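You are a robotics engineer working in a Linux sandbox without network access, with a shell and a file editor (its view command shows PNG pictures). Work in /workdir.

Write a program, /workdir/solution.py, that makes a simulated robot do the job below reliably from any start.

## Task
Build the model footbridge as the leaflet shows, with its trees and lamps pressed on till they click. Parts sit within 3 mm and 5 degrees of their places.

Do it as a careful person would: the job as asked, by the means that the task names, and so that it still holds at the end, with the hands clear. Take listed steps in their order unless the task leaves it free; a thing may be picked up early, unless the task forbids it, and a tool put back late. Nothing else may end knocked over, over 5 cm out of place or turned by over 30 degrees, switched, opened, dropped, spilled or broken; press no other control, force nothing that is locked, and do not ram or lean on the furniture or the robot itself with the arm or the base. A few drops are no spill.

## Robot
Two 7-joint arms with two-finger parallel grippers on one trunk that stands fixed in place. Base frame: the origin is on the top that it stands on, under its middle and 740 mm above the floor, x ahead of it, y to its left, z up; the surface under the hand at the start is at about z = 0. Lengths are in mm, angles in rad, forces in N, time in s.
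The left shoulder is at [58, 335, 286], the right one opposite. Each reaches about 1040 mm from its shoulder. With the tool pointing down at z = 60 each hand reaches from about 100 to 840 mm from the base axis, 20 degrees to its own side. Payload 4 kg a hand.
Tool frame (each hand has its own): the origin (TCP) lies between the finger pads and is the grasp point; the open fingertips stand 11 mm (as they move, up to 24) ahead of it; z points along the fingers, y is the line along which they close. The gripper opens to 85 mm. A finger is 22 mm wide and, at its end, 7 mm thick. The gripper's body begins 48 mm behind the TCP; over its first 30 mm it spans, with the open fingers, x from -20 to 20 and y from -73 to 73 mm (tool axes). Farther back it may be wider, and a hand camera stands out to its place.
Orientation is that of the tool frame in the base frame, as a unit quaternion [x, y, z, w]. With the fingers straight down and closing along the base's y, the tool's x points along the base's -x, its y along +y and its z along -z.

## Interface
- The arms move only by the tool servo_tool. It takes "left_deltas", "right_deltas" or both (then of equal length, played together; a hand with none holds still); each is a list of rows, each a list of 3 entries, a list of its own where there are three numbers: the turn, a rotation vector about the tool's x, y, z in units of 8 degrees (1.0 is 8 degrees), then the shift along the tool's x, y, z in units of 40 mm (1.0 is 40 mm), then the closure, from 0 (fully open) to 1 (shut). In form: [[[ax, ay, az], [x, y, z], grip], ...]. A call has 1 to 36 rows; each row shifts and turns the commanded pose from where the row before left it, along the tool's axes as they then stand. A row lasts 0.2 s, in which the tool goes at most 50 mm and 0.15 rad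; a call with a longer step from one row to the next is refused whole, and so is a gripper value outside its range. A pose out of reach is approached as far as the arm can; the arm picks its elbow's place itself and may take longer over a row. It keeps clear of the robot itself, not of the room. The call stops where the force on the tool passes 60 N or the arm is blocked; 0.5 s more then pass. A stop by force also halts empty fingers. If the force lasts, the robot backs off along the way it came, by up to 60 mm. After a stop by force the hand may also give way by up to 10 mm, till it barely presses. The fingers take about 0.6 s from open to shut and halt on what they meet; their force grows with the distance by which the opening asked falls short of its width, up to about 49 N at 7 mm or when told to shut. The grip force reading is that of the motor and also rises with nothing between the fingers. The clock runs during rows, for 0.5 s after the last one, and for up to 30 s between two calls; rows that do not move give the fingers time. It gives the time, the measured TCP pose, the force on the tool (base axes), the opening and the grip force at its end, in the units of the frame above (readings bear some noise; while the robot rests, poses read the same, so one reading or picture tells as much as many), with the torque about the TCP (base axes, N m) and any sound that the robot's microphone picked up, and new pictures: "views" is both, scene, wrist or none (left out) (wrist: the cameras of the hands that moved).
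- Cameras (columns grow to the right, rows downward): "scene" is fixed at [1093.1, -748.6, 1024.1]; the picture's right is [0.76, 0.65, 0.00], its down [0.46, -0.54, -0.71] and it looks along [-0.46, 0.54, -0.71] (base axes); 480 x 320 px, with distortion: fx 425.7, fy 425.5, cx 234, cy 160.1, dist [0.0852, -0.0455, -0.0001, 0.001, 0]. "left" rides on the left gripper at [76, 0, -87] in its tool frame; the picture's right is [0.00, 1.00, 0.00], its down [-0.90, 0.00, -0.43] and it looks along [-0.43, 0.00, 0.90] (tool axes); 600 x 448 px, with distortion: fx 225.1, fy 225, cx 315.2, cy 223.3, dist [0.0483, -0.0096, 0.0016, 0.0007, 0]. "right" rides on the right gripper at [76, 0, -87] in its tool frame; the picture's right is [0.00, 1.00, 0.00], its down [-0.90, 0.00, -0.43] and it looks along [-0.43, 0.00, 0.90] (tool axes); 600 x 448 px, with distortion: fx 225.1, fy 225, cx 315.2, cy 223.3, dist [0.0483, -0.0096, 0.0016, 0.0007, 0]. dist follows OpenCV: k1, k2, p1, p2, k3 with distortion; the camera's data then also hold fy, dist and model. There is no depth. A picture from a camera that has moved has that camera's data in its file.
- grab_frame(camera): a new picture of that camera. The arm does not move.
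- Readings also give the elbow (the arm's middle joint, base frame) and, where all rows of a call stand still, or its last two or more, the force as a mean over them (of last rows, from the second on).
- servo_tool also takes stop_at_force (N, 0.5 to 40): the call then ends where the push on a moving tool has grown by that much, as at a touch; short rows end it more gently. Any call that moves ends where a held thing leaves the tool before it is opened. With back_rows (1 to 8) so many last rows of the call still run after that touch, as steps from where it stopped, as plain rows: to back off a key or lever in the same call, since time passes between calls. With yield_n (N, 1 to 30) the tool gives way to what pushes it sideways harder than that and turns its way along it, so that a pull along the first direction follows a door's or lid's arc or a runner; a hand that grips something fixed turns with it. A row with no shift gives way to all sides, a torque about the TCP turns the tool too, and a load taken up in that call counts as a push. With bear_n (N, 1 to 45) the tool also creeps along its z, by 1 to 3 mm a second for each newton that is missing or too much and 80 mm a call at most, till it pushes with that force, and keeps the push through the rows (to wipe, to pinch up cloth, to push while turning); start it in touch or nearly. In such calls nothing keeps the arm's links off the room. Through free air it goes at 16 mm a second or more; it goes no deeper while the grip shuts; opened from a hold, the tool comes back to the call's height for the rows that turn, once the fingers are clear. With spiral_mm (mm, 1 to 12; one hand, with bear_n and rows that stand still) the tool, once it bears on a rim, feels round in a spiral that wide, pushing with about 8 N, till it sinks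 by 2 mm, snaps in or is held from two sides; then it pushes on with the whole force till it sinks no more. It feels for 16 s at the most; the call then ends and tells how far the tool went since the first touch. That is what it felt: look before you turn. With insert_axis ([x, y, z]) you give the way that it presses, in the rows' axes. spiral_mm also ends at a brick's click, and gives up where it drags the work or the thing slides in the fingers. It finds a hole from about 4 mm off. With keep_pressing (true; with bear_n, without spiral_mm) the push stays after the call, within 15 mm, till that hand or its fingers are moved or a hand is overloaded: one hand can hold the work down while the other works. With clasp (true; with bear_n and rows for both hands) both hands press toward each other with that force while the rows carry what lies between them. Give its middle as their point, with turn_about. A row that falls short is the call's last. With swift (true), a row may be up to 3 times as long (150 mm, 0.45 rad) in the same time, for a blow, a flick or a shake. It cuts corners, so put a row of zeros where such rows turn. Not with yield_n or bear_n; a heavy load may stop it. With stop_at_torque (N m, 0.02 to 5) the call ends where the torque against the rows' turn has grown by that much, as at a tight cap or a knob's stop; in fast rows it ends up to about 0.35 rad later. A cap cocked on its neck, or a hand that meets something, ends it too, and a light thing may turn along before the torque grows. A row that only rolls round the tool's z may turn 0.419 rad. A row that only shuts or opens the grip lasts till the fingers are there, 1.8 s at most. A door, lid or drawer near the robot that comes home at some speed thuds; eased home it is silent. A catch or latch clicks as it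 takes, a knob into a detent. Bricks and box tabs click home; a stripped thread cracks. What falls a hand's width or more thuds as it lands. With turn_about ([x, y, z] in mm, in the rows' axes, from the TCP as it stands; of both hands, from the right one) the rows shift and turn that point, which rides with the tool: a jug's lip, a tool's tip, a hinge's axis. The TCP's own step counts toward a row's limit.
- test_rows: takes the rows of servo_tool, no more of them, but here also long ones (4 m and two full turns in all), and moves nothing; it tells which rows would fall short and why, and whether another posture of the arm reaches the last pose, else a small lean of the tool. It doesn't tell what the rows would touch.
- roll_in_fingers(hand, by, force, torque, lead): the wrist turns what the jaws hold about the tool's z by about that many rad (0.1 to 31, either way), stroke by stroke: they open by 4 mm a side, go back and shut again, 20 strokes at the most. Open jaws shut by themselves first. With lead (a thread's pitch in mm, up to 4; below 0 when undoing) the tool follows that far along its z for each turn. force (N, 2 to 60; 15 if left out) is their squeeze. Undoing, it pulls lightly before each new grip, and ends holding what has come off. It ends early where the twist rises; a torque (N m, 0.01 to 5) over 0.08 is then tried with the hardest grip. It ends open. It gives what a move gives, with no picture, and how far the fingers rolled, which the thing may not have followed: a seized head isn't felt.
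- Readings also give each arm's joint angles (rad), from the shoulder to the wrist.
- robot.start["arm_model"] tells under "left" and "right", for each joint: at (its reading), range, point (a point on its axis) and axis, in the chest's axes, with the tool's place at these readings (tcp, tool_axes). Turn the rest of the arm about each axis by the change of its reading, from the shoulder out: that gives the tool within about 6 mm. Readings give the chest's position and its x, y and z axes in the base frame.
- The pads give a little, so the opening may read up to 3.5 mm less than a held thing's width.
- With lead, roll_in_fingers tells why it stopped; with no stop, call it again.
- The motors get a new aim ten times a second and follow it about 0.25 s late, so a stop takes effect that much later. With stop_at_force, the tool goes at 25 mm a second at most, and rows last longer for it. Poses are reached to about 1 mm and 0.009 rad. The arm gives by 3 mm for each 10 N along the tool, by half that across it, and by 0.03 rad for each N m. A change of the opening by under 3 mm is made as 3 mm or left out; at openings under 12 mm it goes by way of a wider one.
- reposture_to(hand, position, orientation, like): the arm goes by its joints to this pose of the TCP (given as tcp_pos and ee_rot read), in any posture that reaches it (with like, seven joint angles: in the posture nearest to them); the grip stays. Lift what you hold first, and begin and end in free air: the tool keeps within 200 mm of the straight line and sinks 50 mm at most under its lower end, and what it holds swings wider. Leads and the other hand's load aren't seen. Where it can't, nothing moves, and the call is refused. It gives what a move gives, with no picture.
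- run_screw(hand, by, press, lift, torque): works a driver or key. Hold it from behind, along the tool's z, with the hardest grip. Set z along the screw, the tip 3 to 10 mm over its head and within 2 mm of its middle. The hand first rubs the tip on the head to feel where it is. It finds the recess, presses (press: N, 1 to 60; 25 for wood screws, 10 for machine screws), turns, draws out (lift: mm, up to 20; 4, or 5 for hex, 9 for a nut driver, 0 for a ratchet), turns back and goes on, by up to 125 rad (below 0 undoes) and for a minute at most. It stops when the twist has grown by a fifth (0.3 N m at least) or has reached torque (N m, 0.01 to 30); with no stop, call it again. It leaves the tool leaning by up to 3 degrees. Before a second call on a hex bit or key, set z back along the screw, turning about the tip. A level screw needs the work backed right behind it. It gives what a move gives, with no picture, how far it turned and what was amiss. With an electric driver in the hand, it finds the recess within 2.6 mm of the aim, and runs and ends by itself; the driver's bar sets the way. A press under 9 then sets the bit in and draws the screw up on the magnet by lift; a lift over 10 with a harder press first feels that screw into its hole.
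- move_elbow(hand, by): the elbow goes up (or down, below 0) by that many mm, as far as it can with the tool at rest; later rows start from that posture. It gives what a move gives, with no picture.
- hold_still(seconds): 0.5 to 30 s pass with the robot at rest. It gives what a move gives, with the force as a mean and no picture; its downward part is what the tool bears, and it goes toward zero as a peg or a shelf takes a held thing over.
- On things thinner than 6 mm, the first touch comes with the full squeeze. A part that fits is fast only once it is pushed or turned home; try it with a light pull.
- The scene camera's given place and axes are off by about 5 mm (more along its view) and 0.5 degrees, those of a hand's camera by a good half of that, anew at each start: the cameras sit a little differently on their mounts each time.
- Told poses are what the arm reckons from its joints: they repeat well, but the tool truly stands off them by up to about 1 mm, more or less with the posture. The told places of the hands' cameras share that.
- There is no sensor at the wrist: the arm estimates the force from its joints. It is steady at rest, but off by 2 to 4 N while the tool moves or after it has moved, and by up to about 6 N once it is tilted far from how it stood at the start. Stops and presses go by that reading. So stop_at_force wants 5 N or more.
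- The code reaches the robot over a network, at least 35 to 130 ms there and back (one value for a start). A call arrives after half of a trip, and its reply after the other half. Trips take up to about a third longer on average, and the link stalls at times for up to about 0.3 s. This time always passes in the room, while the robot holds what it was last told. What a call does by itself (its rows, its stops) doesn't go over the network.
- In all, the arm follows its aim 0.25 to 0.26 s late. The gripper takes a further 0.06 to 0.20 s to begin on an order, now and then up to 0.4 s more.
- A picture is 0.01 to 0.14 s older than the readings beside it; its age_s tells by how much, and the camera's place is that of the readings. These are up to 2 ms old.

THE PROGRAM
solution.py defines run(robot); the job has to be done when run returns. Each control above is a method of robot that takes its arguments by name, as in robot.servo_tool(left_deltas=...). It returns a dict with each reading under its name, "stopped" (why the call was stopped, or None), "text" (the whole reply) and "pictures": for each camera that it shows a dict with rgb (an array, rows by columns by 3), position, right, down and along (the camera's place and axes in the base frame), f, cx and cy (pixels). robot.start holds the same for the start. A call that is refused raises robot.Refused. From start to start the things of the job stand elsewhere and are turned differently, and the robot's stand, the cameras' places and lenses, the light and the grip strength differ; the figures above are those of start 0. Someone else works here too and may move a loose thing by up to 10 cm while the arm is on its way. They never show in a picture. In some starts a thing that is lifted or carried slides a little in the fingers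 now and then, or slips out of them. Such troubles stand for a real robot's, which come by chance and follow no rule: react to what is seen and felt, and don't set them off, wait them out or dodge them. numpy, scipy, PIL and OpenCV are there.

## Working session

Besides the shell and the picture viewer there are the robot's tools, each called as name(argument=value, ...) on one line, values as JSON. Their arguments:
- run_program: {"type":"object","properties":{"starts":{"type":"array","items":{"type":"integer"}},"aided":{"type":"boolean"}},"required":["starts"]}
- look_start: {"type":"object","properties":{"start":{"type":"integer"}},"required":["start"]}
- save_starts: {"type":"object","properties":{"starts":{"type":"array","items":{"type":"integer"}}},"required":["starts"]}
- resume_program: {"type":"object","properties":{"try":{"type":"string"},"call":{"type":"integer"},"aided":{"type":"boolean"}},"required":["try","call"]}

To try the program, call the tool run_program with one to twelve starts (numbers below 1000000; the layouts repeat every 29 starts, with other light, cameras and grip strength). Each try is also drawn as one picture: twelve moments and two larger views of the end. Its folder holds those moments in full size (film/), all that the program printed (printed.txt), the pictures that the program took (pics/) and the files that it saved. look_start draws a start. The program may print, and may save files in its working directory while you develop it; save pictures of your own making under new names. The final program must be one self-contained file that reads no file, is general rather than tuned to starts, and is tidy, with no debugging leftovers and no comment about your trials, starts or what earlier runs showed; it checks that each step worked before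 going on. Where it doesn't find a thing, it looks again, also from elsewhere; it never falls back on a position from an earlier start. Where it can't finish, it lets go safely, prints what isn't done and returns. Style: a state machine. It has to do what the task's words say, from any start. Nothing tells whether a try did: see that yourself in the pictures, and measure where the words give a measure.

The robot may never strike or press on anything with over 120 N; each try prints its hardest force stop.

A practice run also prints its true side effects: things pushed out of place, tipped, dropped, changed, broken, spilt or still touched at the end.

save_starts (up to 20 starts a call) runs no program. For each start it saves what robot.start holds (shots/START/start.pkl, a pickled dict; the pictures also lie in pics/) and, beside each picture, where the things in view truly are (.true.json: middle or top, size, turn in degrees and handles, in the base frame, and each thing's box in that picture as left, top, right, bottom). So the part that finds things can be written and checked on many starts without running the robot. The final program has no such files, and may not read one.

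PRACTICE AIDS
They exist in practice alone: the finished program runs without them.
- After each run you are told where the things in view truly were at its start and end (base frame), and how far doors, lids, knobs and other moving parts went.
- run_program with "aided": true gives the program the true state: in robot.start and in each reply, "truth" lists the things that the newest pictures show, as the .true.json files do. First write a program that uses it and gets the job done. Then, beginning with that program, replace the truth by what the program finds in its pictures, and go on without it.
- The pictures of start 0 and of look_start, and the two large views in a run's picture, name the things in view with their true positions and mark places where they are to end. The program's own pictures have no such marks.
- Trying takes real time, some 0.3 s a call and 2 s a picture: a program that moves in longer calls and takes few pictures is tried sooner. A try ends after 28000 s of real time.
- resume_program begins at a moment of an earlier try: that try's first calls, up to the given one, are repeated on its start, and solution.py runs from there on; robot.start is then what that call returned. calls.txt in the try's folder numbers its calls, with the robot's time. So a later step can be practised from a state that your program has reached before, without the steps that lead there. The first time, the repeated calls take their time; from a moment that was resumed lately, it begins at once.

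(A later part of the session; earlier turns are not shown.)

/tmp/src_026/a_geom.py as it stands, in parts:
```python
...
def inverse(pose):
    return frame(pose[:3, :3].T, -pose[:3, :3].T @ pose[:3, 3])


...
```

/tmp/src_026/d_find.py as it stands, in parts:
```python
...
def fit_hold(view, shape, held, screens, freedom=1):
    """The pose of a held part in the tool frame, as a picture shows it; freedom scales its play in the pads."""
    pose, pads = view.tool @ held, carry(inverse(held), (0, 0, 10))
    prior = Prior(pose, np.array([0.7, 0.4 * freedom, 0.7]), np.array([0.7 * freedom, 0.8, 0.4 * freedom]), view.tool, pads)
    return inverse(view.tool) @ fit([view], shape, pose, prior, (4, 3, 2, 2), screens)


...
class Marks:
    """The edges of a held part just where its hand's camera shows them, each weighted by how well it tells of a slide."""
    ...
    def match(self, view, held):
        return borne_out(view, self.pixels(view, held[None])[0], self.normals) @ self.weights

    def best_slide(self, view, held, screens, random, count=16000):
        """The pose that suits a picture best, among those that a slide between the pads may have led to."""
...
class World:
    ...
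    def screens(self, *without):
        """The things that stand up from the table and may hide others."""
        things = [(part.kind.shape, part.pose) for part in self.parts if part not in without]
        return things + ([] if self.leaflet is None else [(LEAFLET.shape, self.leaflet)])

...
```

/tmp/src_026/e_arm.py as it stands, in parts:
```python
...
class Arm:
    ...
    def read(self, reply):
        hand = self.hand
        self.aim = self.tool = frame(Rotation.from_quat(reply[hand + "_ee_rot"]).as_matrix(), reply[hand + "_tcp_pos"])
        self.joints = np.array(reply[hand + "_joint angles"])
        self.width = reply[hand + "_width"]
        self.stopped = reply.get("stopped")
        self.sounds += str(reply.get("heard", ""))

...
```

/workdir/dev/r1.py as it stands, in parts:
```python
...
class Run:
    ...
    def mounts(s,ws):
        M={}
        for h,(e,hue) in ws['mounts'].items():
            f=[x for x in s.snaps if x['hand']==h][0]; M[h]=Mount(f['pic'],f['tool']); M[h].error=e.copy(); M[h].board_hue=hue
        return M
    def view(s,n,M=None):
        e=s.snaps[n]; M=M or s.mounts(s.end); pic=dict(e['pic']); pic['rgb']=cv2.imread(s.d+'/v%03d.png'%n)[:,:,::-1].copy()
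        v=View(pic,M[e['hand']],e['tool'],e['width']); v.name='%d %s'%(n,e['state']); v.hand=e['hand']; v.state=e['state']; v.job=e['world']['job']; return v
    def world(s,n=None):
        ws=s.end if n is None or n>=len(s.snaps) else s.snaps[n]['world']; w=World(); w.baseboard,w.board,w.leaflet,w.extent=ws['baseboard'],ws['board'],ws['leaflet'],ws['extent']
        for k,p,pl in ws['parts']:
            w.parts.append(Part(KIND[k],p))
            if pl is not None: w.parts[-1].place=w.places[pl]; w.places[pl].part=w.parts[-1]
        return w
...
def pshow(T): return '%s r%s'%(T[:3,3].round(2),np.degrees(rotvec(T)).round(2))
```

run_program(starts=[200,201,202,203,204,205,206,207,208,209,210,211])

```text
start 200: the program ran to its end; ended at 879 s after 486 calls; force stops 0; side effects: none; picture: runs/026_start200/film.png
truly, at the start (base frame, mm): bridge baseboard middle [457.0, -65.0, 25.0], turned 91.0 degrees; bridge deck middle [580.0, -113.0, 20.0], turned -90.0 degrees; bridge pier middle [523.0, 201.0, 36.0], turned 91.0 degrees; bridge stair middle [471.0, 351.0, 34.0], turned 110.0 degrees; bridge truss middle [511.0, -374.0, 55.0], turned -179.0 degrees; bridge pier middle [506.0, 260.0, 36.0], turned 46.0 degrees; bridge stair middle [582.0, 362.0, 32.0], turned 161.0 degrees; bridge truss middle [512.0, -429.0, 55.0], turned -179.0 degrees; cross beam middle [450.0, -325.0, 17.0], turned -47.0 degrees; cross beam middle [595.0, -321.0, 17.0], turned 146.0 degrees; cross beam middle [673.0, -177.0, 17.0], turned 162.0 degrees; model street lamp middle [624.0, 113.0, 54.0], turned 91.0 degrees; model tree middle [674.0, 312.0, 27.0], turned 174.0 degrees; model street lamp middle [623.0, 168.0, 54.0], turned 91.0 degrees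; model tree middle [673.0, 152.0, 27.0], turned -67.0 degrees; bridge leaflet middle [223.0, -59.0, 133.0], turned 83.0 degrees
truly, at the end (base frame, mm): bridge baseboard middle [456.0, -65.0, 25.0], turned 91.0 degrees; bridge deck middle [457.0, -65.0, 72.0], turned -89.0 degrees; bridge pier middle [458.0, -170.0, 52.0], turned 91.0 degrees; bridge stair middle [459.0, -222.0, 54.0], turned 91.0 degrees; bridge truss middle [479.0, -64.0, 111.0], turned -89.0 degrees; bridge pier middle [455.0, 40.0, 52.0], turned -89.0 degrees; bridge stair middle [455.0, 92.0, 54.0], turned -89.0 degrees; bridge truss middle [435.0, -65.0, 111.0], turned -89.0 degrees; cross beam middle [458.0, -134.0, 149.0], turned -89.0 degrees; cross beam middle [457.0, -64.0, 149.0], turned -90.0 degrees; cross beam middle [456.0, 6.0, 149.0], turned -89.0 degrees; model street lamp middle [507.0, 106.0, 70.0], turned 91.0 degrees; model tree middle [401.0, 94.0, 73.0], turned -134.0 degrees; model street lamp middle [512.0, -234.0, 70.0], turned -5.0 degrees; model tree middle [406.0, -226.0, 73.0], turned 177.0 degrees; orange t-shirt middle [180.0, -544.0, 39.0], its own corners (two of the hem, then the upper outer ends) [[185.0, -463.0, 6.0], [203.0, -539.0, 5.0], [82.0, -560.0, 5.0], [253.0, -483.0, 7.0]], the middle of its top edge [128.0, -636.0, 6.0], 17% lying open
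The footbridge is built.
views 103 calls 307 cpu 121

start 201: the program did not end by itself; ended at 256 s after 153 calls; force stops 0; side effects: fb stair0 is still touched; picture: runs/026_start201/film.png
truly, at the start (base frame, mm): bridge baseboard middle [455.0, -70.0, 25.0], turned 90.0 degrees; bridge deck middle [610.0, -70.0, 20.0], turned 90.0 degrees; bridge pier middle [525.0, 195.0, 36.0], turned 90.0 degrees; bridge stair middle [415.0, 253.0, 38.0], turned 77.0 degrees; bridge truss middle [505.0, -380.0, 55.0], turned -180.0 degrees; bridge pier middle [550.0, 278.0, 36.0], turned 168.0 degrees; bridge stair middle [315.0, 331.0, 17.0], turned -77.0 degrees; bridge truss middle [505.0, -435.0, 55.0], turned -180.0 degrees; cross beam middle [672.0, -228.0, 17.0], turned -109.0 degrees; cross beam middle [678.0, -359.0, 17.0], turned -156.0 degrees; cross beam middle [516.0, -302.0, 17.0], turned -88.0 degrees; model street lamp middle [625.0, 105.0, 54.0], turned 90.0 degrees; model tree middle [547.0, 460.0, 15.0], turned 75.0 degrees; model street lamp middle [625.0, 160.0, 54.0], turned 90.0 degrees; model tree middle [643.0, 279.0, 27.0], turned 36.0 degrees; bridge leaflet middle [217.0, -3.0, 133.0], turned 81.0 degrees
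truly, at the end (base frame, mm): bridge baseboard middle [455.0, -70.0, 25.0], turned 90.0 degrees; bridge deck middle [456.0, -69.0, 72.0], turned 90.0 degrees; bridge pier middle [456.0, 35.0, 52.0], turned 90.0 degrees; bridge stair middle [455.0, 87.0, 75.0], turned -90.0 degrees; bridge truss middle [505.0, -380.0, 55.0], turned -180.0 degrees; bridge pier middle [455.0, -175.0, 52.0], turned 90.0 degrees; bridge stair middle [315.0, 331.0, 17.0], turned -77.0 degrees; bridge truss middle [505.0, -435.0, 55.0], turned -180.0 degrees; cross beam middle [672.0, -228.0, 17.0], turned -109.0 degrees; cross beam middle [678.0, -359.0, 17.0], turned -156.0 degrees; cross beam middle [516.0, -302.0, 17.0], turned -88.0 degrees; model street lamp middle [625.0, 105.0, 54.0], turned 90.0 degrees; model tree middle [547.0, 460.0, 15.0], turned 75.0 degrees; model street lamp middle [625.0, 160.0, 54.0], turned 90.0 degrees; model tree middle [641.0, 281.0, 27.0], turned 124.0 degrees; bridge project board middle [525.0, -70.0, 11.0], turned 90.0 degrees
Setback: the deck slid in the fingers

start 202: the program ran to its end; ended at 916 s after 503 calls; force stops 0; side effects: none; picture: runs/026_start202/film.png
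truly, at the start (base frame, mm): bridge baseboard middle [450.0, -68.0, 25.0], turned 89.0 degrees; bridge deck middle [605.0, -69.0, 20.0], turned 89.0 degrees; bridge pier middle [576.0, 237.0, 36.0], turned -138.0 degrees; bridge stair middle [613.0, 381.0, 26.0], turned -31.0 degrees; bridge truss middle [497.0, -378.0, 55.0], turned 179.0 degrees; bridge pier middle [493.0, 277.0, 36.0], turned 158.0 degrees; bridge stair middle [390.0, 296.0, 38.0], turned -25.0 degrees; bridge truss middle [497.0, -433.0, 55.0], turned 179.0 degrees; cross beam middle [416.0, -321.0, 17.0], turned 91.0 degrees; cross beam middle [598.0, -283.0, 17.0], turned 89.0 degrees; cross beam middle [626.0, -330.0, 17.0], turned -105.0 degrees; model street lamp middle [622.0, 105.0, 54.0], turned 89.0 degrees; model tree middle [538.0, 362.0, 15.0], turned 97.0 degrees; model street lamp middle [623.0, 160.0, 54.0], turned 89.0 degrees; model tree middle [673.0, 270.0, 27.0], turned -77.0 degrees; bridge project board middle [520.0, -69.0, 11.0], turned 89.0 degrees
truly, at the end (base frame, mm): bridge baseboard middle [450.0, -68.0, 25.0], turned 89.0 degrees; bridge deck middle [451.0, -68.0, 72.0], turned 90.0 degrees; bridge pier middle [449.0, -173.0, 52.0], turned 89.0 degrees; bridge stair middle [448.0, -225.0, 54.0], turned 89.0 degrees; bridge truss middle [473.0, -68.0, 111.0], turned -90.0 degrees; bridge pier middle [451.0, 37.0, 52.0], turned 89.0 degrees; bridge stair middle [452.0, 89.0, 54.0], turned -91.0 degrees; bridge truss middle [429.0, -68.0, 111.0], turned -90.0 degrees; cross beam middle [451.0, -137.0, 149.0], turned 90.0 degrees; cross beam middle [451.0, 2.0, 149.0], turned 90.0 degrees; cross beam middle [450.0, -68.0, 149.0], turned -90.0 degrees;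 model street lamp middle [501.0, -238.0, 70.0], turned 90.0 degrees; model tree middle [399.0, 93.0, 73.0], turned -62.0 degrees; model street lamp middle [505.0, 102.0, 70.0], turned 86.0 degrees; model tree middle [395.0, -227.0, 73.0], turned 100.0 degrees; orange t-shirt middle [180.0, -544.0, 39.0], its own corners (two of the hem, then the upper outer ends) [[185.0, -463.0, 6.0], [203.0, -539.0, 5.0], [82.0, -560.0, 5.0], [253.0, -483.0, 7.0]], the middle of its top edge [128.0, -636.0, 6.0], 17% lying open
Setback: the deck slid in the fingers
Setback: the truss slid in the fingers
Setback: the tree slipped out
Setback: the tree slid in the fingers
The footbridge is built.
views 107 calls 313 cpu 134

start 203: the program ran to its end; ended at 874 s after 489 calls; force stops 0; side effects: none; picture: runs/026_start203/film.png
truly, at the start (base frame, mm): bridge baseboard middle [455.0, -70.0, 25.0], turned 90.0 degrees; bridge deck middle [610.0, -70.0, 20.0], turned 90.0 degrees; bridge pier middle [506.0, 213.0, 36.0], turned -174.0 degrees; bridge stair middle [311.0, 221.0, 17.0], turned 60.0 degrees; bridge truss middle [505.0, -380.0, 55.0], turned -180.0 degrees; bridge pier middle [519.0, 297.0, 36.0], turned 95.0 degrees; bridge stair middle [399.0, 366.0, 31.0], turned 45.0 degrees; bridge truss middle [505.0, -435.0, 55.0], turned -180.0 degrees; cross beam middle [673.0, -346.0, 17.0], turned -24.0 degrees; cross beam middle [405.0, -334.0, 17.0], turned 140.0 degrees; cross beam middle [531.0, -298.0, 17.0], turned 94.0 degrees; model street lamp middle [625.0, 105.0, 54.0], turned 90.0 degrees; model tree middle [459.0, 194.0, 27.0], turned 166.0 degrees; model street lamp middle [625.0, 160.0, 54.0], turned 90.0 degrees; model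 tree middle [549.0, 355.0, 17.0], turned 95.0 degrees; bridge leaflet middle [242.0, -61.0, 133.0], turned 89.0 degrees
truly, at the end (base frame, mm): bridge baseboard middle [454.0, -70.0, 25.0], turned 90.0 degrees; bridge deck middle [455.0, -70.0, 72.0], turned 90.0 degrees; bridge pier middle [455.0, -175.0, 52.0], turned 90.0 degrees; bridge stair middle [455.0, -227.0, 54.0], turned 90.0 degrees; bridge truss middle [477.0, -69.0, 111.0], turned -90.0 degrees; bridge pier middle [454.0, 35.0, 52.0], turned 90.0 degrees; bridge stair middle [454.0, 87.0, 54.0], turned -90.0 degrees; bridge truss middle [433.0, -69.0, 111.0], turned -90.0 degrees; cross beam middle [455.0, 1.0, 149.0], turned 90.0 degrees; cross beam middle [455.0, -69.0, 149.0], turned 90.0 degrees; cross beam middle [456.0, -139.0, 149.0], turned 90.0 degrees; model street lamp middle [508.0, -240.0, 70.0], turned 85.0 degrees; model tree middle [401.0, 90.0, 73.0], turned 41.0 degrees; model street lamp middle [507.0, 100.0, 70.0], turned 83.0 degrees; model tree middle [402.0, -230.0, 73.0], turned 81.0 degrees; orange t-shirt middle [180.0, -544.0, 39.0], its own corners (two of the hem, then the upper outer ends) [[185.0, -463.0, 6.0], [203.0, -539.0, 5.0], [82.0, -560.0, 5.0], [253.0, -483.0, 7.0]], the middle of its top edge [128.0, -636.0, 6.0], 17% lying open
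The footbridge is built.
views 103 calls 309 cpu 138

start 204: the program ran to its end; ended at 1024 s after 568 calls; force stops 0; side effects: none; picture: runs/026_start204/film.png
truly, at the start (base frame, mm): bridge baseboard middle [405.0, -120.0, 25.0], turned 90.0 degrees; bridge deck middle [564.0, -92.0, 20.0], turned -89.0 degrees; bridge pier middle [464.0, 152.0, 36.0], turned -78.0 degrees; bridge stair middle [550.0, 320.0, 26.0], turned -68.0 degrees; bridge truss middle [455.0, -430.0, 55.0], turned -180.0 degrees; bridge pier middle [496.0, 242.0, 36.0], turned 2.0 degrees; bridge stair middle [347.0, 230.0, 38.0], turned 107.0 degrees; bridge truss middle [455.0, -485.0, 55.0], turned -180.0 degrees; cross beam middle [600.0, -345.0, 17.0], turned -178.0 degrees; cross beam middle [500.0, -236.0, 17.0], turned 6.0 degrees; cross beam middle [346.0, -376.0, 17.0], turned -42.0 degrees; model street lamp middle [575.0, 55.0, 54.0], turned 90.0 degrees; model tree middle [419.0, 212.0, 27.0], turned -138.0 degrees; model street lamp middle [575.0, 110.0, 54.0], turned 90.0 degrees; model tree middle [414.0, 409.0, 15.0], turned 106.0 degrees; bridge project board middle [475.0, -120.0, 11.0], turned 90.0 degrees
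truly, at the end (base frame, mm): bridge baseboard middle [405.0, -120.0, 25.0], turned 90.0 degrees; bridge deck middle [405.0, -119.0, 72.0], turned -90.0 degrees; bridge pier middle [405.0, -15.0, 52.0], turned -90.0 degrees; bridge stair middle [405.0, 37.0, 54.0], turned -90.0 degrees; bridge truss middle [383.0, -119.0, 111.0], turned -90.0 degrees; bridge pier middle [405.0, -225.0, 52.0], turned -90.0 degrees; bridge stair middle [405.0, -276.0, 54.0], turned 90.0 degrees; bridge truss middle [427.0, -119.0, 111.0], turned -90.0 degrees; cross beam middle [405.0, -120.0, 149.0], turned 91.0 degrees; cross beam middle [405.0, -48.0, 149.0], turned 91.0 degrees; cross beam middle [405.0, -188.0, 149.0], turned -89.0 degrees; model street lamp middle [458.0, 50.0, 70.0], turned 90.0 degrees; model tree middle [352.0, 40.0, 73.0], turned -132.0 degrees; model street lamp middle [457.0, -290.0, 70.0], turned 90.0 degrees; model tree middle [351.0, -280.0, 73.0], turned -151.0 degrees; orange t-shirt middle [130.0, -594.0, 39.0], its own corners (two of the hem, then the upper outer ends) [[135.0, -513.0, 6.0], [153.0, -589.0, 5.0], [32.0, -610.0, 5.0], [203.0, -533.0, 7.0]], the middle of its top edge [78.0, -686.0, 6.0], 17% lying open
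Setback: the deck slipped out
Setback: the way was blocked
Setback: the way was blocked
Setback: the stair slid in the fingers
Setback: things have moved
Setback: the cross beam slipped out
Setback: the tree slid in the fingers
The footbridge is built.
views 121 calls 349 cpu 114

start 205: the program ran to its end; ended at 885 s after 484 calls; force stops 0; side effects: none; picture: runs/026_start205/film.png
truly, at the start (base frame, mm): bridge baseboard middle [455.0, -70.0, 25.0], turned 90.0 degrees; bridge deck middle [580.0, -142.0, 20.0], turned 94.0 degrees; bridge pier middle [510.0, 201.0, 36.0], turned -130.0 degrees; bridge stair middle [452.0, 267.0, 38.0], turned -11.0 degrees; bridge truss middle [505.0, -380.0, 55.0], turned -180.0 degrees; bridge pier middle [563.0, 283.0, 36.0], turned 56.0 degrees; bridge stair middle [681.0, 288.0, 38.0], turned -103.0 degrees; bridge truss middle [505.0, -435.0, 55.0], turned -180.0 degrees; cross beam middle [481.0, -317.0, 17.0], turned -75.0 degrees; cross beam middle [669.0, -358.0, 17.0], turned -154.0 degrees; cross beam middle [672.0, -193.0, 17.0], turned -164.0 degrees; model street lamp middle [625.0, 105.0, 54.0], turned 90.0 degrees; model tree middle [377.0, 326.0, 27.0], turned 81.0 degrees; model street lamp middle [625.0, 160.0, 54.0], turned 90.0 degrees; model tree middle [371.0, 182.0, 27.0], turned 104.0 degrees; bridge project board middle [525.0, -70.0, 11.0], turned 90.0 degrees
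truly, at the end (base frame, mm): bridge baseboard middle [454.0, -70.0, 25.0], turned 90.0 degrees; bridge deck middle [455.0, -69.0, 72.0], turned 90.0 degrees; bridge pier middle [455.0, 35.0, 52.0], turned 90.0 degrees; bridge stair middle [455.0, 87.0, 54.0], turned -91.0 degrees; bridge truss middle [477.0, -70.0, 111.0], turned -90.0 degrees; bridge pier middle [455.0, -175.0, 52.0], turned -90.0 degrees; bridge stair middle [454.0, -227.0, 54.0], turned 90.0 degrees; bridge truss middle [433.0, -70.0, 111.0], turned -90.0 degrees; cross beam middle [456.0, -139.0, 149.0], turned -91.0 degrees; cross beam middle [455.0, 0.0, 149.0], turned -90.0 degrees; cross beam middle [455.0, -70.0, 149.0], turned -90.0 degrees; model street lamp middle [507.0, -240.0, 70.0], turned 90.0 degrees; model tree middle [401.0, -230.0, 73.0], turned 40.0 degrees; model street lamp middle [508.0, 100.0, 70.0], turned 89.0 degrees; model tree middle [402.0, 90.0, 73.0], turned -52.0 degrees; orange t-shirt middle [180.0, -544.0, 39.0], its own corners (two of the hem, then the upper outer ends) [[185.0, -463.0, 6.0], [203.0, -539.0, 5.0], [82.0, -560.0, 5.0], [253.0, -483.0, 7.0]], the middle of its top edge [127.0, -636.0, 6.0], 17% lying open
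Setback: the stair slid in the fingers
Setback: the truss slid in the fingers
Setback: the truss slid in the fingers
Setback: the tree slipped out
The footbridge is built.
views 104 calls 298 cpu 99

start 206: the program ran to its end; ended at 877 s after 477 calls; force stops 0; side effects: none; picture: runs/026_start206/film.png
truly, at the start (base frame, mm): bridge baseboard middle [455.0, -70.0, 25.0], turned 90.0 degrees; bridge deck middle [610.0, -70.0, 20.0], turned 90.0 degrees; bridge pier middle [493.0, 209.0, 36.0], turned -77.0 degrees; bridge stair middle [399.0, 333.0, 38.0], turned -54.0 degrees; bridge truss middle [505.0, -380.0, 55.0], turned -180.0 degrees; bridge pier middle [482.0, 286.0, 36.0], turned -168.0 degrees; bridge stair middle [465.0, 366.0, 26.0], turned -84.0 degrees; bridge truss middle [505.0, -435.0, 55.0], turned -180.0 degrees; cross beam middle [550.0, -190.0, 17.0], turned 4.0 degrees; cross beam middle [679.0, -314.0, 17.0], turned 60.0 degrees; cross beam middle [599.0, -300.0, 17.0], turned -96.0 degrees; model street lamp middle [625.0, 105.0, 54.0], turned 90.0 degrees; model tree middle [657.0, 315.0, 27.0], turned 147.0 degrees; model street lamp middle [625.0, 160.0, 54.0], turned 90.0 degrees; model tree middle [371.0, 260.0, 27.0], turned 96.0 degrees; bridge project board middle [525.0, -70.0, 11.0], turned 90.0 degrees
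truly, at the end (base frame, mm): bridge baseboard middle [454.0, -70.0, 25.0], turned 90.0 degrees; bridge deck middle [454.0, -70.0, 72.0], turned 90.0 degrees; bridge pier middle [455.0, 35.0, 52.0], turned -90.0 degrees; bridge stair middle [455.0, 87.0, 54.0], turned -90.0 degrees; bridge truss middle [476.0, -69.0, 111.0], turned -90.0 degrees; bridge pier middle [453.0, -175.0, 52.0], turned 89.0 degrees; bridge stair middle [453.0, -227.0, 54.0], turned 90.0 degrees; bridge truss middle [432.0, -69.0, 111.0], turned -90.0 degrees; cross beam middle [455.0, 1.0, 149.0], turned 90.0 degrees; cross beam middle [454.0, -139.0, 149.0], turned 89.0 degrees; cross beam middle [454.0, -69.0, 149.0], turned -90.0 degrees; model street lamp middle [506.0, -240.0, 70.0], turned 91.0 degrees; model tree middle [400.0, -230.0, 73.0], turned 82.0 degrees; model street lamp middle [508.0, 100.0, 70.0], turned 90.0 degrees; model tree middle [402.0, 90.0, 73.0], turned -51.0 degrees; orange t-shirt middle [180.0, -544.0, 39.0], its own corners (two of the hem, then the upper outer ends) [[185.0, -463.0, 6.0], [203.0, -539.0, 5.0], [82.0, -560.0, 5.0], [253.0, -483.0, 7.0]], the middle of its top edge [128.0, -636.0, 6.0], 17% lying open
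Setback: the pier slid in the fingers
Setback: the deck isn't where it was
Setback: the tree slid in the fingers
Setback: the tree slid in the fingers
The footbridge is built.
views 103 calls 293 cpu 103

start 207: the program ran to its end; ended at 973 s after 562 calls; force stops 0; side effects: none; picture: runs/026_start207/film.png
truly, at the start (base frame, mm): bridge baseboard middle [412.0, -20.0, 25.0], turned 90.0 degrees; bridge deck middle [598.0, -48.0, 20.0], turned -104.0 degrees; bridge pier middle [525.0, 195.0, 36.0], turned 90.0 degrees; bridge stair middle [484.0, 321.0, 38.0], turned 81.0 degrees; bridge truss middle [505.0, -380.0, 55.0], turned -180.0 degrees; bridge pier middle [562.0, 279.0, 36.0], turned 118.0 degrees; bridge stair middle [417.0, 375.0, 26.0], turned 10.0 degrees; bridge truss middle [505.0, -435.0, 55.0], turned -180.0 degrees; cross beam middle [470.0, -325.0, 17.0], turned -70.0 degrees; cross beam middle [618.0, -277.0, 17.0], turned -105.0 degrees; cross beam middle [673.0, -370.0, 17.0], turned 4.0 degrees; model street lamp middle [625.0, 105.0, 54.0], turned 90.0 degrees; model tree middle [371.0, 244.0, 27.0], turned -107.0 degrees; model street lamp middle [625.0, 160.0, 54.0], turned 90.0 degrees; model tree middle [544.0, 351.0, 18.0], turned 65.0 degrees; bridge project board middle [525.0, -70.0, 11.0], turned 90.0 degrees
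truly, at the end (base frame, mm): bridge baseboard middle [428.0, -29.0, 25.0], turned 93.0 degrees; bridge deck middle [428.0, -28.0, 72.0], turned -88.0 degrees; bridge pier middle [424.0, 76.0, 52.0], turned 93.0 degrees; bridge stair middle [436.0, -185.0, 54.0], turned 93.0 degrees; bridge truss middle [450.0, -27.0, 111.0], turned -87.0 degrees; bridge pier middle [433.0, -134.0, 52.0], turned 93.0 degrees; bridge stair middle [421.0, 128.0, 54.0], turned -88.0 degrees; bridge truss middle [406.0, -30.0, 111.0], turned -88.0 degrees; cross beam middle [431.0, -98.0, 149.0], turned -87.0 degrees; cross beam middle [425.0, 41.0, 149.0], turned -87.0 degrees; cross beam middle [428.0, -28.0, 149.0], turned -87.0 degrees; model street lamp middle [489.0, -196.0, 70.0], turned 71.0 degrees; model tree middle [368.0, 129.0, 73.0], turned 129.0 degrees; model street lamp middle [473.0, 143.0, 70.0], turned 86.0 degrees; model tree middle [382.0, -191.0, 73.0], turned 104.0 degrees; orange t-shirt middle [180.0, -544.0, 39.0], its own corners (two of the hem, then the upper outer ends) [[185.0, -463.0, 6.0], [203.0, -539.0, 5.0], [82.0, -560.0, 5.0], [253.0, -483.0, 7.0]], the middle of its top edge [127.0, -636.0, 6.0], 17% lying open
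Setback: the stair slid in the fingers
Setback: the truss slipped out
Setback: the cross beam slid in the fingers
Setback: the cross beam stood on a rim
Setback: the cross beam slid in the fingers
Setback: the cross beam slid in the fingers
Setback: the cross beam slipped out
Setback: the tree slipped out
Setback: the tree slid in the fingers
The footbridge is built.
views 122 calls 343 cpu 112

start 208: the program ran to its end; ended at 858 s after 469 calls; force stops 0; side effects: none; picture: runs/026_start208/film.png
truly, at the start (base frame, mm): bridge baseboard middle [446.0, -68.0, 25.0], turned 89.0 degrees; bridge deck middle [601.0, -69.0, 20.0], turned 89.0 degrees; bridge pier middle [519.0, 196.0, 36.0], turned 89.0 degrees; bridge stair middle [330.0, 295.0, 32.0], turned -143.0 degrees; bridge truss middle [492.0, -378.0, 55.0], turned 179.0 degrees; bridge pier middle [550.0, 259.0, 36.0], turned 137.0 degrees; bridge stair middle [458.0, 361.0, 32.0], turned -126.0 degrees; bridge truss middle [492.0, -433.0, 55.0], turned 179.0 degrees; cross beam middle [669.0, -188.0, 17.0], turned -28.0 degrees; cross beam middle [618.0, -245.0, 17.0], turned -81.0 degrees; cross beam middle [504.0, -315.0, 17.0], turned 147.0 degrees; model street lamp middle [618.0, 105.0, 54.0], turned 89.0 degrees; model tree middle [579.0, 370.0, 15.0], turned 44.0 degrees; model street lamp middle [619.0, 160.0, 54.0], turned 89.0 degrees; model tree middle [641.0, 322.0, 27.0], turned 113.0 degrees; bridge leaflet middle [201.0, -31.0, 133.0], turned 84.0 degrees
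truly, at the end (base frame, mm): bridge baseboard middle [446.0, -68.0, 25.0], turned 89.0 degrees; bridge deck middle [446.0, -67.0, 72.0], turned 89.0 degrees; bridge pier middle [445.0, -173.0, 52.0], turned 89.0 degrees; bridge stair middle [444.0, -225.0, 54.0], turned 89.0 degrees; bridge truss middle [469.0, -67.0, 111.0], turned -91.0 degrees; bridge pier middle [447.0, 37.0, 52.0], turned 90.0 degrees; bridge stair middle [448.0, 89.0, 54.0], turned -90.0 degrees; bridge truss middle [424.0, -66.0, 111.0], turned -91.0 degrees; cross beam middle [447.0, -66.0, 149.0], turned -90.0 degrees; cross beam middle [446.0, -136.0, 149.0], turned -90.0 degrees; cross beam middle [447.0, 4.0, 149.0], turned -90.0 degrees; model street lamp middle [497.0, -238.0, 70.0], turned 89.0 degrees; model tree middle [394.0, 93.0, 73.0], turned -124.0 degrees; model street lamp middle [500.0, 102.0, 70.0], turned 90.0 degrees; model tree middle [391.0, -227.0, 73.0], turned 80.0 degrees; orange t-shirt middle [180.0, -544.0, 39.0], its own corners (two of the hem, then the upper outer ends) [[185.0, -463.0, 6.0], [203.0, -539.0, 5.0], [82.0, -560.0, 5.0], [253.0, -483.0, 7.0]], the middle of its top edge [127.0, -636.0, 6.0], 17% lying open
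Setback: the lamp stood on a rim
The footbridge is built.
views 99 calls 296 cpu 98

start 209: the program ran to its end; ended at 907 s after 502 calls; force stops 0; side effects: none; picture: runs/026_start209/film.png
truly, at the start (base frame, mm): bridge baseboard middle [455.0, -70.0, 25.0], turned 90.0 degrees; bridge deck middle [610.0, -70.0, 20.0], turned 90.0 degrees; bridge pier middle [494.0, 195.0, 36.0], turned 15.0 degrees; bridge stair middle [387.0, 185.0, 38.0], turned -87.0 degrees; bridge truss middle [505.0, -380.0, 55.0], turned -180.0 degrees; bridge pier middle [525.0, 275.0, 36.0], turned 90.0 degrees; bridge stair middle [398.0, 300.0, 38.0], turned 66.0 degrees; bridge truss middle [505.0, -435.0, 55.0], turned -180.0 degrees; cross beam middle [666.0, -62.0, 17.0], turned -3.0 degrees; cross beam middle [452.0, -308.0, 17.0], turned 45.0 degrees; cross beam middle [638.0, -283.0, 17.0], turned 47.0 degrees; model street lamp middle [625.0, 105.0, 54.0], turned 90.0 degrees; model tree middle [613.0, 323.0, 27.0], turned 105.0 degrees; model street lamp middle [625.0, 160.0, 54.0], turned 90.0 degrees; model tree middle [671.0, 344.0, 21.0], turned 134.0 degrees; bridge project board middle [525.0, -70.0, 11.0], turned 90.0 degrees
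truly, at the end (base frame, mm): bridge baseboard middle [454.0, -70.0, 25.0], turned 90.0 degrees; bridge deck middle [455.0, -69.0, 72.0], turned 90.0 degrees; bridge pier middle [454.0, -174.0, 52.0], turned -90.0 degrees; bridge stair middle [454.0, 87.0, 54.0], turned -90.0 degrees; bridge truss middle [477.0, -69.0, 111.0], turned -90.0 degrees; bridge pier middle [455.0, 36.0, 52.0], turned 90.0 degrees; bridge stair middle [454.0, -227.0, 54.0], turned 90.0 degrees; bridge truss middle [432.0, -68.0, 111.0], turned -90.0 degrees; cross beam middle [455.0, 1.0, 149.0], turned 90.0 degrees; cross beam middle [455.0, -68.0, 149.0], turned 89.0 degrees; cross beam middle [454.0, -139.0, 149.0], turned 89.0 degrees; model street lamp middle [507.0, -240.0, 70.0], turned 92.0 degrees; model tree middle [401.0, -230.0, 73.0], turned 82.0 degrees; model street lamp middle [507.0, 100.0, 70.0], turned 89.0 degrees; model tree middle [401.0, 90.0, 73.0], turned 18.0 degrees; orange t-shirt middle [180.0, -544.0, 39.0], its own corners (two of the hem, then the upper outer ends) [[185.0, -463.0, 6.0], [203.0, -539.0, 5.0], [82.0, -560.0, 5.0], [253.0, -483.0, 7.0]], the middle of its top edge [128.0, -636.0, 6.0], 17% lying open
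Setback: the pier slid in the fingers
Setback: the tree slipped out
Setback: the lamp slid in the fingers
The footbridge is built.
views 107 calls 312 cpu 121

start 210: the program ran to its end; ended at 832 s after 478 calls; force stops 0; side effects: none; picture: runs/026_start210/film.png
truly, at the start (base frame, mm): bridge baseboard middle [455.0, -70.0, 25.0], turned 90.0 degrees; bridge deck middle [610.0, -70.0, 20.0], turned 90.0 degrees; bridge pier middle [566.0, 213.0, 36.0], turned 156.0 degrees; bridge stair middle [379.0, 171.0, 38.0], turned 5.0 degrees; bridge truss middle [505.0, -380.0, 55.0], turned -180.0 degrees; bridge pier middle [525.0, 275.0, 36.0], turned 90.0 degrees; bridge stair middle [401.0, 378.0, 26.0], turned -87.0 degrees; bridge truss middle [505.0, -435.0, 55.0], turned -180.0 degrees; cross beam middle [668.0, -268.0, 17.0], turned -85.0 degrees; cross beam middle [679.0, -126.0, 17.0], turned -146.0 degrees; cross beam middle [502.0, -308.0, 17.0], turned -45.0 degrees; model street lamp middle [625.0, 105.0, 54.0], turned 90.0 degrees; model tree middle [462.0, 280.0, 27.0], turned 124.0 degrees; model street lamp middle [625.0, 160.0, 54.0], turned 90.0 degrees; model tree middle [674.0, 208.0, 27.0], turned -106.0 degrees; bridge project board middle [525.0, -70.0, 11.0], turned 90.0 degrees
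truly, at the end (base frame, mm): bridge baseboard middle [455.0, -70.0, 25.0], turned 90.0 degrees; bridge deck middle [455.0, -70.0, 72.0], turned 90.0 degrees; bridge pier middle [455.0, -175.0, 52.0], turned 90.0 degrees; bridge stair middle [455.0, -227.0, 54.0], turned 90.0 degrees; bridge truss middle [478.0, -70.0, 111.0], turned -90.0 degrees; bridge pier middle [455.0, 35.0, 52.0], turned 90.0 degrees; bridge stair middle [454.0, 87.0, 54.0], turned -90.0 degrees; bridge truss middle [433.0, -70.0, 111.0], turned -90.0 degrees; cross beam middle [455.0, 0.0, 149.0], turned -90.0 degrees; cross beam middle [456.0, -70.0, 149.0], turned -90.0 degrees; cross beam middle [456.0, -140.0, 149.0], turned 90.0 degrees; model street lamp middle [508.0, -240.0, 70.0], turned 90.0 degrees; model tree middle [402.0, 90.0, 73.0], turned 69.0 degrees; model street lamp middle [508.0, 100.0, 70.0], turned 87.0 degrees; model tree middle [402.0, -230.0, 73.0], turned 78.0 degrees; orange t-shirt middle [180.0, -544.0, 39.0], its own corners (two of the hem, then the upper outer ends) [[185.0, -463.0, 6.0], [203.0, -539.0, 5.0], [82.0, -560.0, 5.0], [253.0, -483.0, 7.0]], the middle of its top edge [128.0, -636.0, 6.0], 17% lying open
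Setback: the deck slipped out
Setback: the truss slid in the fingers
Setback: the tree slid in the fingers
The footbridge is built.
views 103 calls 295 cpu 152

start 211: the program ran to its end; ended at 919 s after 503 calls; force stops 0; side effects: none; picture: runs/026_start211/film.png
truly, at the start (base frame, mm): bridge baseboard middle [455.0, -120.0, 25.0], turned 90.0 degrees; bridge deck middle [610.0, -120.0, 20.0], turned 90.0 degrees; bridge pier middle [511.0, 159.0, 36.0], turned -43.0 degrees; bridge stair middle [344.0, 270.0, 26.0], turned 87.0 degrees; bridge truss middle [505.0, -430.0, 55.0], turned -180.0 degrees; bridge pier middle [508.0, 248.0, 36.0], turned 63.0 degrees; bridge stair middle [658.0, 292.0, 35.0], turned 125.0 degrees; bridge truss middle [505.0, -485.0, 55.0], turned -180.0 degrees; cross beam middle [376.0, -347.0, 17.0], turned -101.0 degrees; cross beam middle [568.0, -352.0, 17.0], turned 146.0 degrees; cross beam middle [643.0, -385.0, 17.0], turned -44.0 degrees; model street lamp middle [625.0, 55.0, 54.0], turned 90.0 degrees; model tree middle [498.0, 373.0, 15.0], turned 29.0 degrees; model street lamp middle [625.0, 110.0, 54.0], turned 90.0 degrees; model tree middle [571.0, 307.0, 20.0], turned 154.0 degrees; bridge project board middle [525.0, -120.0, 11.0], turned 90.0 degrees
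truly, at the end (base frame, mm): bridge baseboard middle [455.0, -120.0, 25.0], turned 90.0 degrees; bridge deck middle [455.0, -119.0, 72.0], turned 90.0 degrees; bridge pier middle [455.0, -15.0, 52.0], turned -90.0 degrees; bridge stair middle [455.0, 37.0, 54.0], turned -90.0 degrees; bridge truss middle [433.0, -119.0, 111.0], turned -90.0 degrees; bridge pier middle [455.0, -225.0, 52.0], turned 90.0 degrees; bridge stair middle [456.0, -277.0, 54.0], turned 90.0 degrees; bridge truss middle [477.0, -119.0, 111.0], turned -90.0 degrees; cross beam middle [455.0, -189.0, 149.0], turned -90.0 degrees; cross beam middle [454.0, -50.0, 149.0], turned -90.0 degrees; cross beam middle [455.0, -119.0, 149.0], turned -90.0 degrees; model street lamp middle [508.0, -290.0, 70.0], turned 88.0 degrees; model tree middle [402.0, -280.0, 73.0], turned 153.0 degrees; model street lamp middle [508.0, 50.0, 70.0], turned 90.0 degrees; model tree middle [402.0, 40.0, 73.0], turned 62.0 degrees; orange t-shirt middle [180.0, -594.0, 39.0], its own corners (two of the hem, then the upper outer ends) [[185.0, -513.0, 6.0], [203.0, -589.0, 5.0], [82.0, -610.0, 5.0], [253.0, -533.0, 7.0]], the middle of its top edge [128.0, -686.0, 6.0], 17% lying open
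Setback: the pier slipped out
Setback: the deck slid in the fingers
Setback: the cross beam slid in the fingers
Setback: the tree slid in the fingers
The footbridge is built.
views 107 calls 313 cpu 102
```

```bash
cd /workdir; ls runs/026_start201 | head -80; tail -25 runs/026_start201/log.txt; echo; cat runs/026_start201/printed.txt | tail; tail -8 runs/026_start201/calls.txt; ls -la --time-style=full-iso runs/026_start201 | tail -15; ls -ld --time-style=full-iso runs/026*
```

```text
calls.txt
film
film.png
log.txt
pics
printed.txt
solution.py
v000.png
v001.png
v002.png
v003.png
v004.png
v005.png
v006.png
v007.png
v008.png
v009.png
v010.png
v011.png
v012.png
v013.png
v014.png
v015.png
v016.png
v017.png
v018.png
v019.png
v020.png
v021.png
v022.png
v023.png
v024.png
v025.png
v026.png
v027.png
v028.png
v029.png
v030.png
v031.png
v032.png
v033.png
v034.png
v035.png
v036.png
v037.png
v038.png
  refit pier [-104.9   -0.1    0.2] e[-0.3 -0.1  0. ] support 0.7
  refit deck [ 0.5 -0.6 36.2] e[ 1.  -0.  -0.1] support 0.76
CHOOSE
  plan stair [414. 254.  38.] left place 3 cost 26 width 34 open 52/42 lean 0/0 cam -103/90 tcp in part [14.    0.   41.38]
APPROACH
  t231.4 r tcp[ 409.5 -514.6  331.5] w85.2 g0 F[ 1.  0. -0.]  
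  t236.0 l tcp[417.3 268.1 133.9] w60.5 g0 F[ 1. -1.  3.]  
  t238.2 l tcp[417.6 267.6 104.4] w60.5 g0 F[1. 1. 3.]  
  view 36 left
  settle: change 0.7 0.2 support 0.69 646
  settle: change 2.2 0.2 support 0.69 646
  settle: change 2.0 0.2 support 0.69 646
GRASP
  t239.5 l tcp[417.3 266.9 103.7] w52.4 g0 F[-0.  0.  3.]  
  t242.7 l tcp[416.8 267.4  53. ] w52.4 g0 F[0. 1. 3.]  
  t243.8 l tcp[417.1 267.3  53.2] w37.2 g0 F[1. 1. 4.]  
  t245.2 l tcp[417.3 267.2  53.2] w34.1 g39 F[0. 2. 3.]  
  view 37 left
  hold: from planned [ 0.47  0.2  -0.58] r[-0.41  0.33 -0.03] support 0.58
  t246.8 l tcp[417.4 267.   74.1] w34.1 g39 F[1. 0. 1.]  
CARRY
  t253.7 l tcp[454.5  73.4 114. ] w34.1 g39 F[1. 0. 1.]  
  t255.6 l tcp[454.4  72.1  90.6] w34.1 g39 F[1. 1. 3.]  
ALIGN
  view 38 left

Setback: the deck slid in the fingers
146 243.8 s servo_tool
147 245.2 s servo_tool
148 245.2 s grab_frame
149 246.8 s servo_tool
150 246.9 s test_rows
151 253.7 s servo_tool
152 255.6 s servo_tool
153 255.6 s grab_frame
-rw-r--r--   1 agent agent  413239 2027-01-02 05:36:41.322686749 +0000 v024.png
-rw-r--r--   1 agent agent  363374 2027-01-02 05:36:50.234687074 +0000 v025.png
-rw-r--r--   1 agent agent  351182 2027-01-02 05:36:58.738687385 +0000 v026.png
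-rw-r--r--   1 agent agent  365519 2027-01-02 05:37:09.310687772 +0000 v027.png
-rw-r--r--   1 agent agent  374951 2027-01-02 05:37:22.826688266 +0000 v028.png
-rw-r--r--   1 agent agent  387308 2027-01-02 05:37:27.078688421 +0000 v029.png
-rw-r--r--   1 agent agent  427024 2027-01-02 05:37:40.150688899 +0000 v030.png
-rw-r--r--   1 agent agent  422813 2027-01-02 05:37:48.022689187 +0000 v031.png
-rw-r--r--   1 agent agent  435370 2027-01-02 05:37:56.890689511 +0000 v032.png
-rw-r--r--   1 agent agent  439042 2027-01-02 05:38:04.482689788 +0000 v033.png
-rw-r--r--   1 agent agent  440169 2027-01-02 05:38:17.586690267 +0000 v034.png
-rw-r--r--   1 agent agent  413430 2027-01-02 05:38:25.146690543 +0000 v035.png
-rw-r--r--   1 agent agent  361365 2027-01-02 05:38:45.582691290 +0000 v036.png
-rw-r--r--   1 agent agent  343402 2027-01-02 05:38:55.430691650 +0000 v037.png
-rw-r--r--   1 agent agent  387870 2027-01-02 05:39:15.070692368 +0000 v038.png
drwxr-xr-x 4 agent agent 4096 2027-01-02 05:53:25.906723465 +0000 runs/026_start200
drwxr-xr-x 4 agent agent 4096 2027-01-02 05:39:48.266693581 +0000 runs/026_start201
drwxr-xr-x 4 agent agent 4096 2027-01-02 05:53:54.802724522 +0000 runs/026_start202
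drwxr-xr-x 4 agent agent 4096 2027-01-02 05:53:12.202722965 +0000 runs/026_start203
drwxr-xr-x 4 agent agent 4096 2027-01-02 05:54:47.426726445 +0000 runs/026_start204
drwxr-xr-x 4 agent agent 4096 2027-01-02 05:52:28.022721350 +0000 runs/026_start205
drwxr-xr-x 4 agent agent 4096 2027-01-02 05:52:25.162721245 +0000 runs/026_start206
drwxr-xr-x 4 agent agent 4096 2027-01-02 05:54:12.682725175 +0000 runs/026_start207
drwxr-xr-x 4 agent agent 4096 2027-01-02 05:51:02.894718238 +0000 runs/026_start208
drwxr-xr-x 4 agent agent 4096 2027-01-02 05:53:19.702723239 +0000 runs/026_start209
drwxr-xr-x 4 agent agent 4096 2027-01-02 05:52:46.266722017 +0000 runs/026_start210
drwxr-xr-x 4 agent agent 4096 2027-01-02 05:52:37.146721683 +0000 runs/026_start211
```

```bash
cd /workdir; free -m; cat /sys/fs/cgroup/memory.max /sys/fs/cgroup/memory.peak /sys/fs/cgroup/memory.events 2>/dev/null; cat /sys/fs/cgroup/memory/memory.{limit_in_bytes,max_usage_in_bytes,oom_control,failcnt} 2>/dev/null; dmesg 2>/dev/null | tail -5; ulimit -a | grep -i mem; cat dev/m1.py
```

```text
               total        used        free      shared  buff/cache   available
Mem:            3984         359        3478          13         378        3625
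Swap:              0           0           0
9223372036854771712
4011511808
oom_kill_disable 0
under_oom 0
oom_kill 0
0
max locked memory           (kbytes, -l) 8192
max memory size             (kbytes, -m) unlimited
virtual memory              (kbytes, -v) unlimited
exec(open('/workdir/dev/r1.py').read())
# m1.py runs... : Marks.follow again, offline, against what the run found
rng=np.random.default_rng(1)
for name in A2:
    r=Run(name); marks=None; n_ok=0
    for n,s in enumerate(r.snaps[:-1]):
        j=s['world']['job']; j2=r.snaps[n+1]['world']['job']
        if s['state'] not in('grasp','align') or j is None or j['index'] is None: continue
        w=r.world(n); part=w.parts[j['index']]; screens=w.screens(part); v=r.view(n,r.mounts(s['world']))
        if s['state']=='grasp':
            held=fit_hold(v,part.kind.shape,inverse(v.tool)@part.pose,screens); marks=Marks(v,part.kind.shape,held,screens); continue
        t=time.process_time(); h,slid=marks.follow(v,held,screens,rng); t=time.process_time()-t
        if h is None: print(name,n,'NONE',marks.debug[:2]); continue
        if slid or marks.debug[0]<0.5: print(name,n,part.kind.name,'best %.2f held %.2f'%marks.debug[:2],pshow(h@inverse(held)),'SLID'*int(slid),'sup %.2f'%hold_support(v,part.kind.shape,h,screens),'%.1fs'%t,flush=True)
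        else: n_ok+=1
        held=h
    print(name,'quiet',n_ok,flush=True)
```

```bash
cd /workdir; cat > dev/m6.py <<'E'
exec(open('/workdir/dev/r1.py').read())
import resource,tracemalloc
rng=np.random.default_rng(1); r=Run(A2[0]); print('rss at start',resource.getrusage(0).ru_maxrss//1024)
for n,s in enumerate(r.snaps[:-1]):
    j=s['world']['job']
    if s['state'] not in('grasp','align') or j is None or j['index'] is None: continue
    w=r.world(n); part=w.parts[j['index']]; screens=w.screens(part); v=r.view(n,r.mounts(s['world']))
    if s['state']=='grasp':
        held=fit_hold(v,part.kind.shape,inverse(v.tool)@part.pose,screens); marks=Marks(v,part.kind.shape,held,screens); continue
    tracemalloc.start(); t=time.process_time(); b=marks.best_slide(v,held,screens,rng); t=time.process_time()-t; print(n,part.kind.name,len(marks.points),'peak MB',tracemalloc.get_traced_memory()[1]>>20,'%.1fs'%t,'match %.2f'%marks.match(v,b),pshow(b@inverse(held))); tracemalloc.stop()
print('rss',resource.getrusage(0).ru_maxrss//1024)
E
python3 dev/m6.py 026_start202
```

```text
rss at start 86
21 pier 165 peak MB 308 1.5s match 0.62 [-0.    0.06 -0.01] r[0.1  0.04 0.03]
26 pier 150 peak MB 280 1.2s match 0.59 [-0.01  0.02  0.03] r[0.12 0.18 0.04]
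31 deck 235 peak MB 436 1.7s match 0.80 [0.06 0.04 6.61] r[ 0.09  0.05 -0.01]
32 deck 235 peak MB 436 1.5s match 0.79 [0.06 0.04 6.62] r[ 0.1   0.08 -0.01]
37 stair 285 peak MB 528 1.8s match 0.63 [ 0.18  0.02 -0.21] r[ 0.05 -0.15  0.12]
41 stair 301 peak MB 557 1.9s match 0.56 [ 0.86 -0.02 -0.65] r[-0.03 -1.64  0.11]
45 truss 219 peak MB 407 1.4s match 0.71 [0.07 0.03 5.34] r[ 0.15  0.1  -0.01]
46 truss 219 peak MB 407 1.5s match 0.71 [0.01 0.04 5.54] r[ 0.24 -0.13  0.02]
51 truss 218 peak MB 405 1.6s match 0.69 [ 0.01  0.01 -0.12] r[ 0.01 -0.02  0.02]
56 cross beam 189 peak MB 352 1.3s match 0.67 [ 0.49 -0.02 -0.32] r[ 0.02 -0.34  0.01]
60 cross beam 167 peak MB 312 1.3s match 0.79 [ 0.32  0.02 -0.09] r[-0.   -0.63  0.03]
64 cross beam 185 peak MB 345 1.3s match 0.77 [ 0.33  0.   -0.03] r[ 0.01 -1.03 -0.06]
74 tree 188 peak MB 350 1.4s match 0.81 [-0.23 -0.1   0.6 ] r[-0.08 -0.39 -0.16]
78 tree 202 peak MB 376 1.3s match 0.85 [0.02 0.   0.06] r[ 0.05 -0.09  0.  ]
82 tree 221 peak MB 410 1.6s match 0.88 [ 0.09 -0.05 -0.05] r[ 0.    0.   -0.05]
86 tree 230 peak MB 427 1.4s match 0.84 [-1.01 -0.06  3.62] r[-0.1 -1.5  0.1]
87 tree 230 peak MB 427 1.6s match 0.83 [-1.13 -0.06  3.61] r[-0.11 -1.3   0.11]
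91 tree 215 peak MB 399 1.4s match 0.85 [ 0.07 -0.01 -0.07] r[-0.01 -0.07 -0.  ]
95 lamp 201 peak MB 374 1.3s match 0.84 [ 0.08  0.01 -0.08] r[-0.05 -0.08 -0.  ]
99 lamp 226 peak MB 420 1.5s match 0.91 [-0.09  0.03  0.22] r[ 0.11 -0.1  -0.03]
rss 652
```

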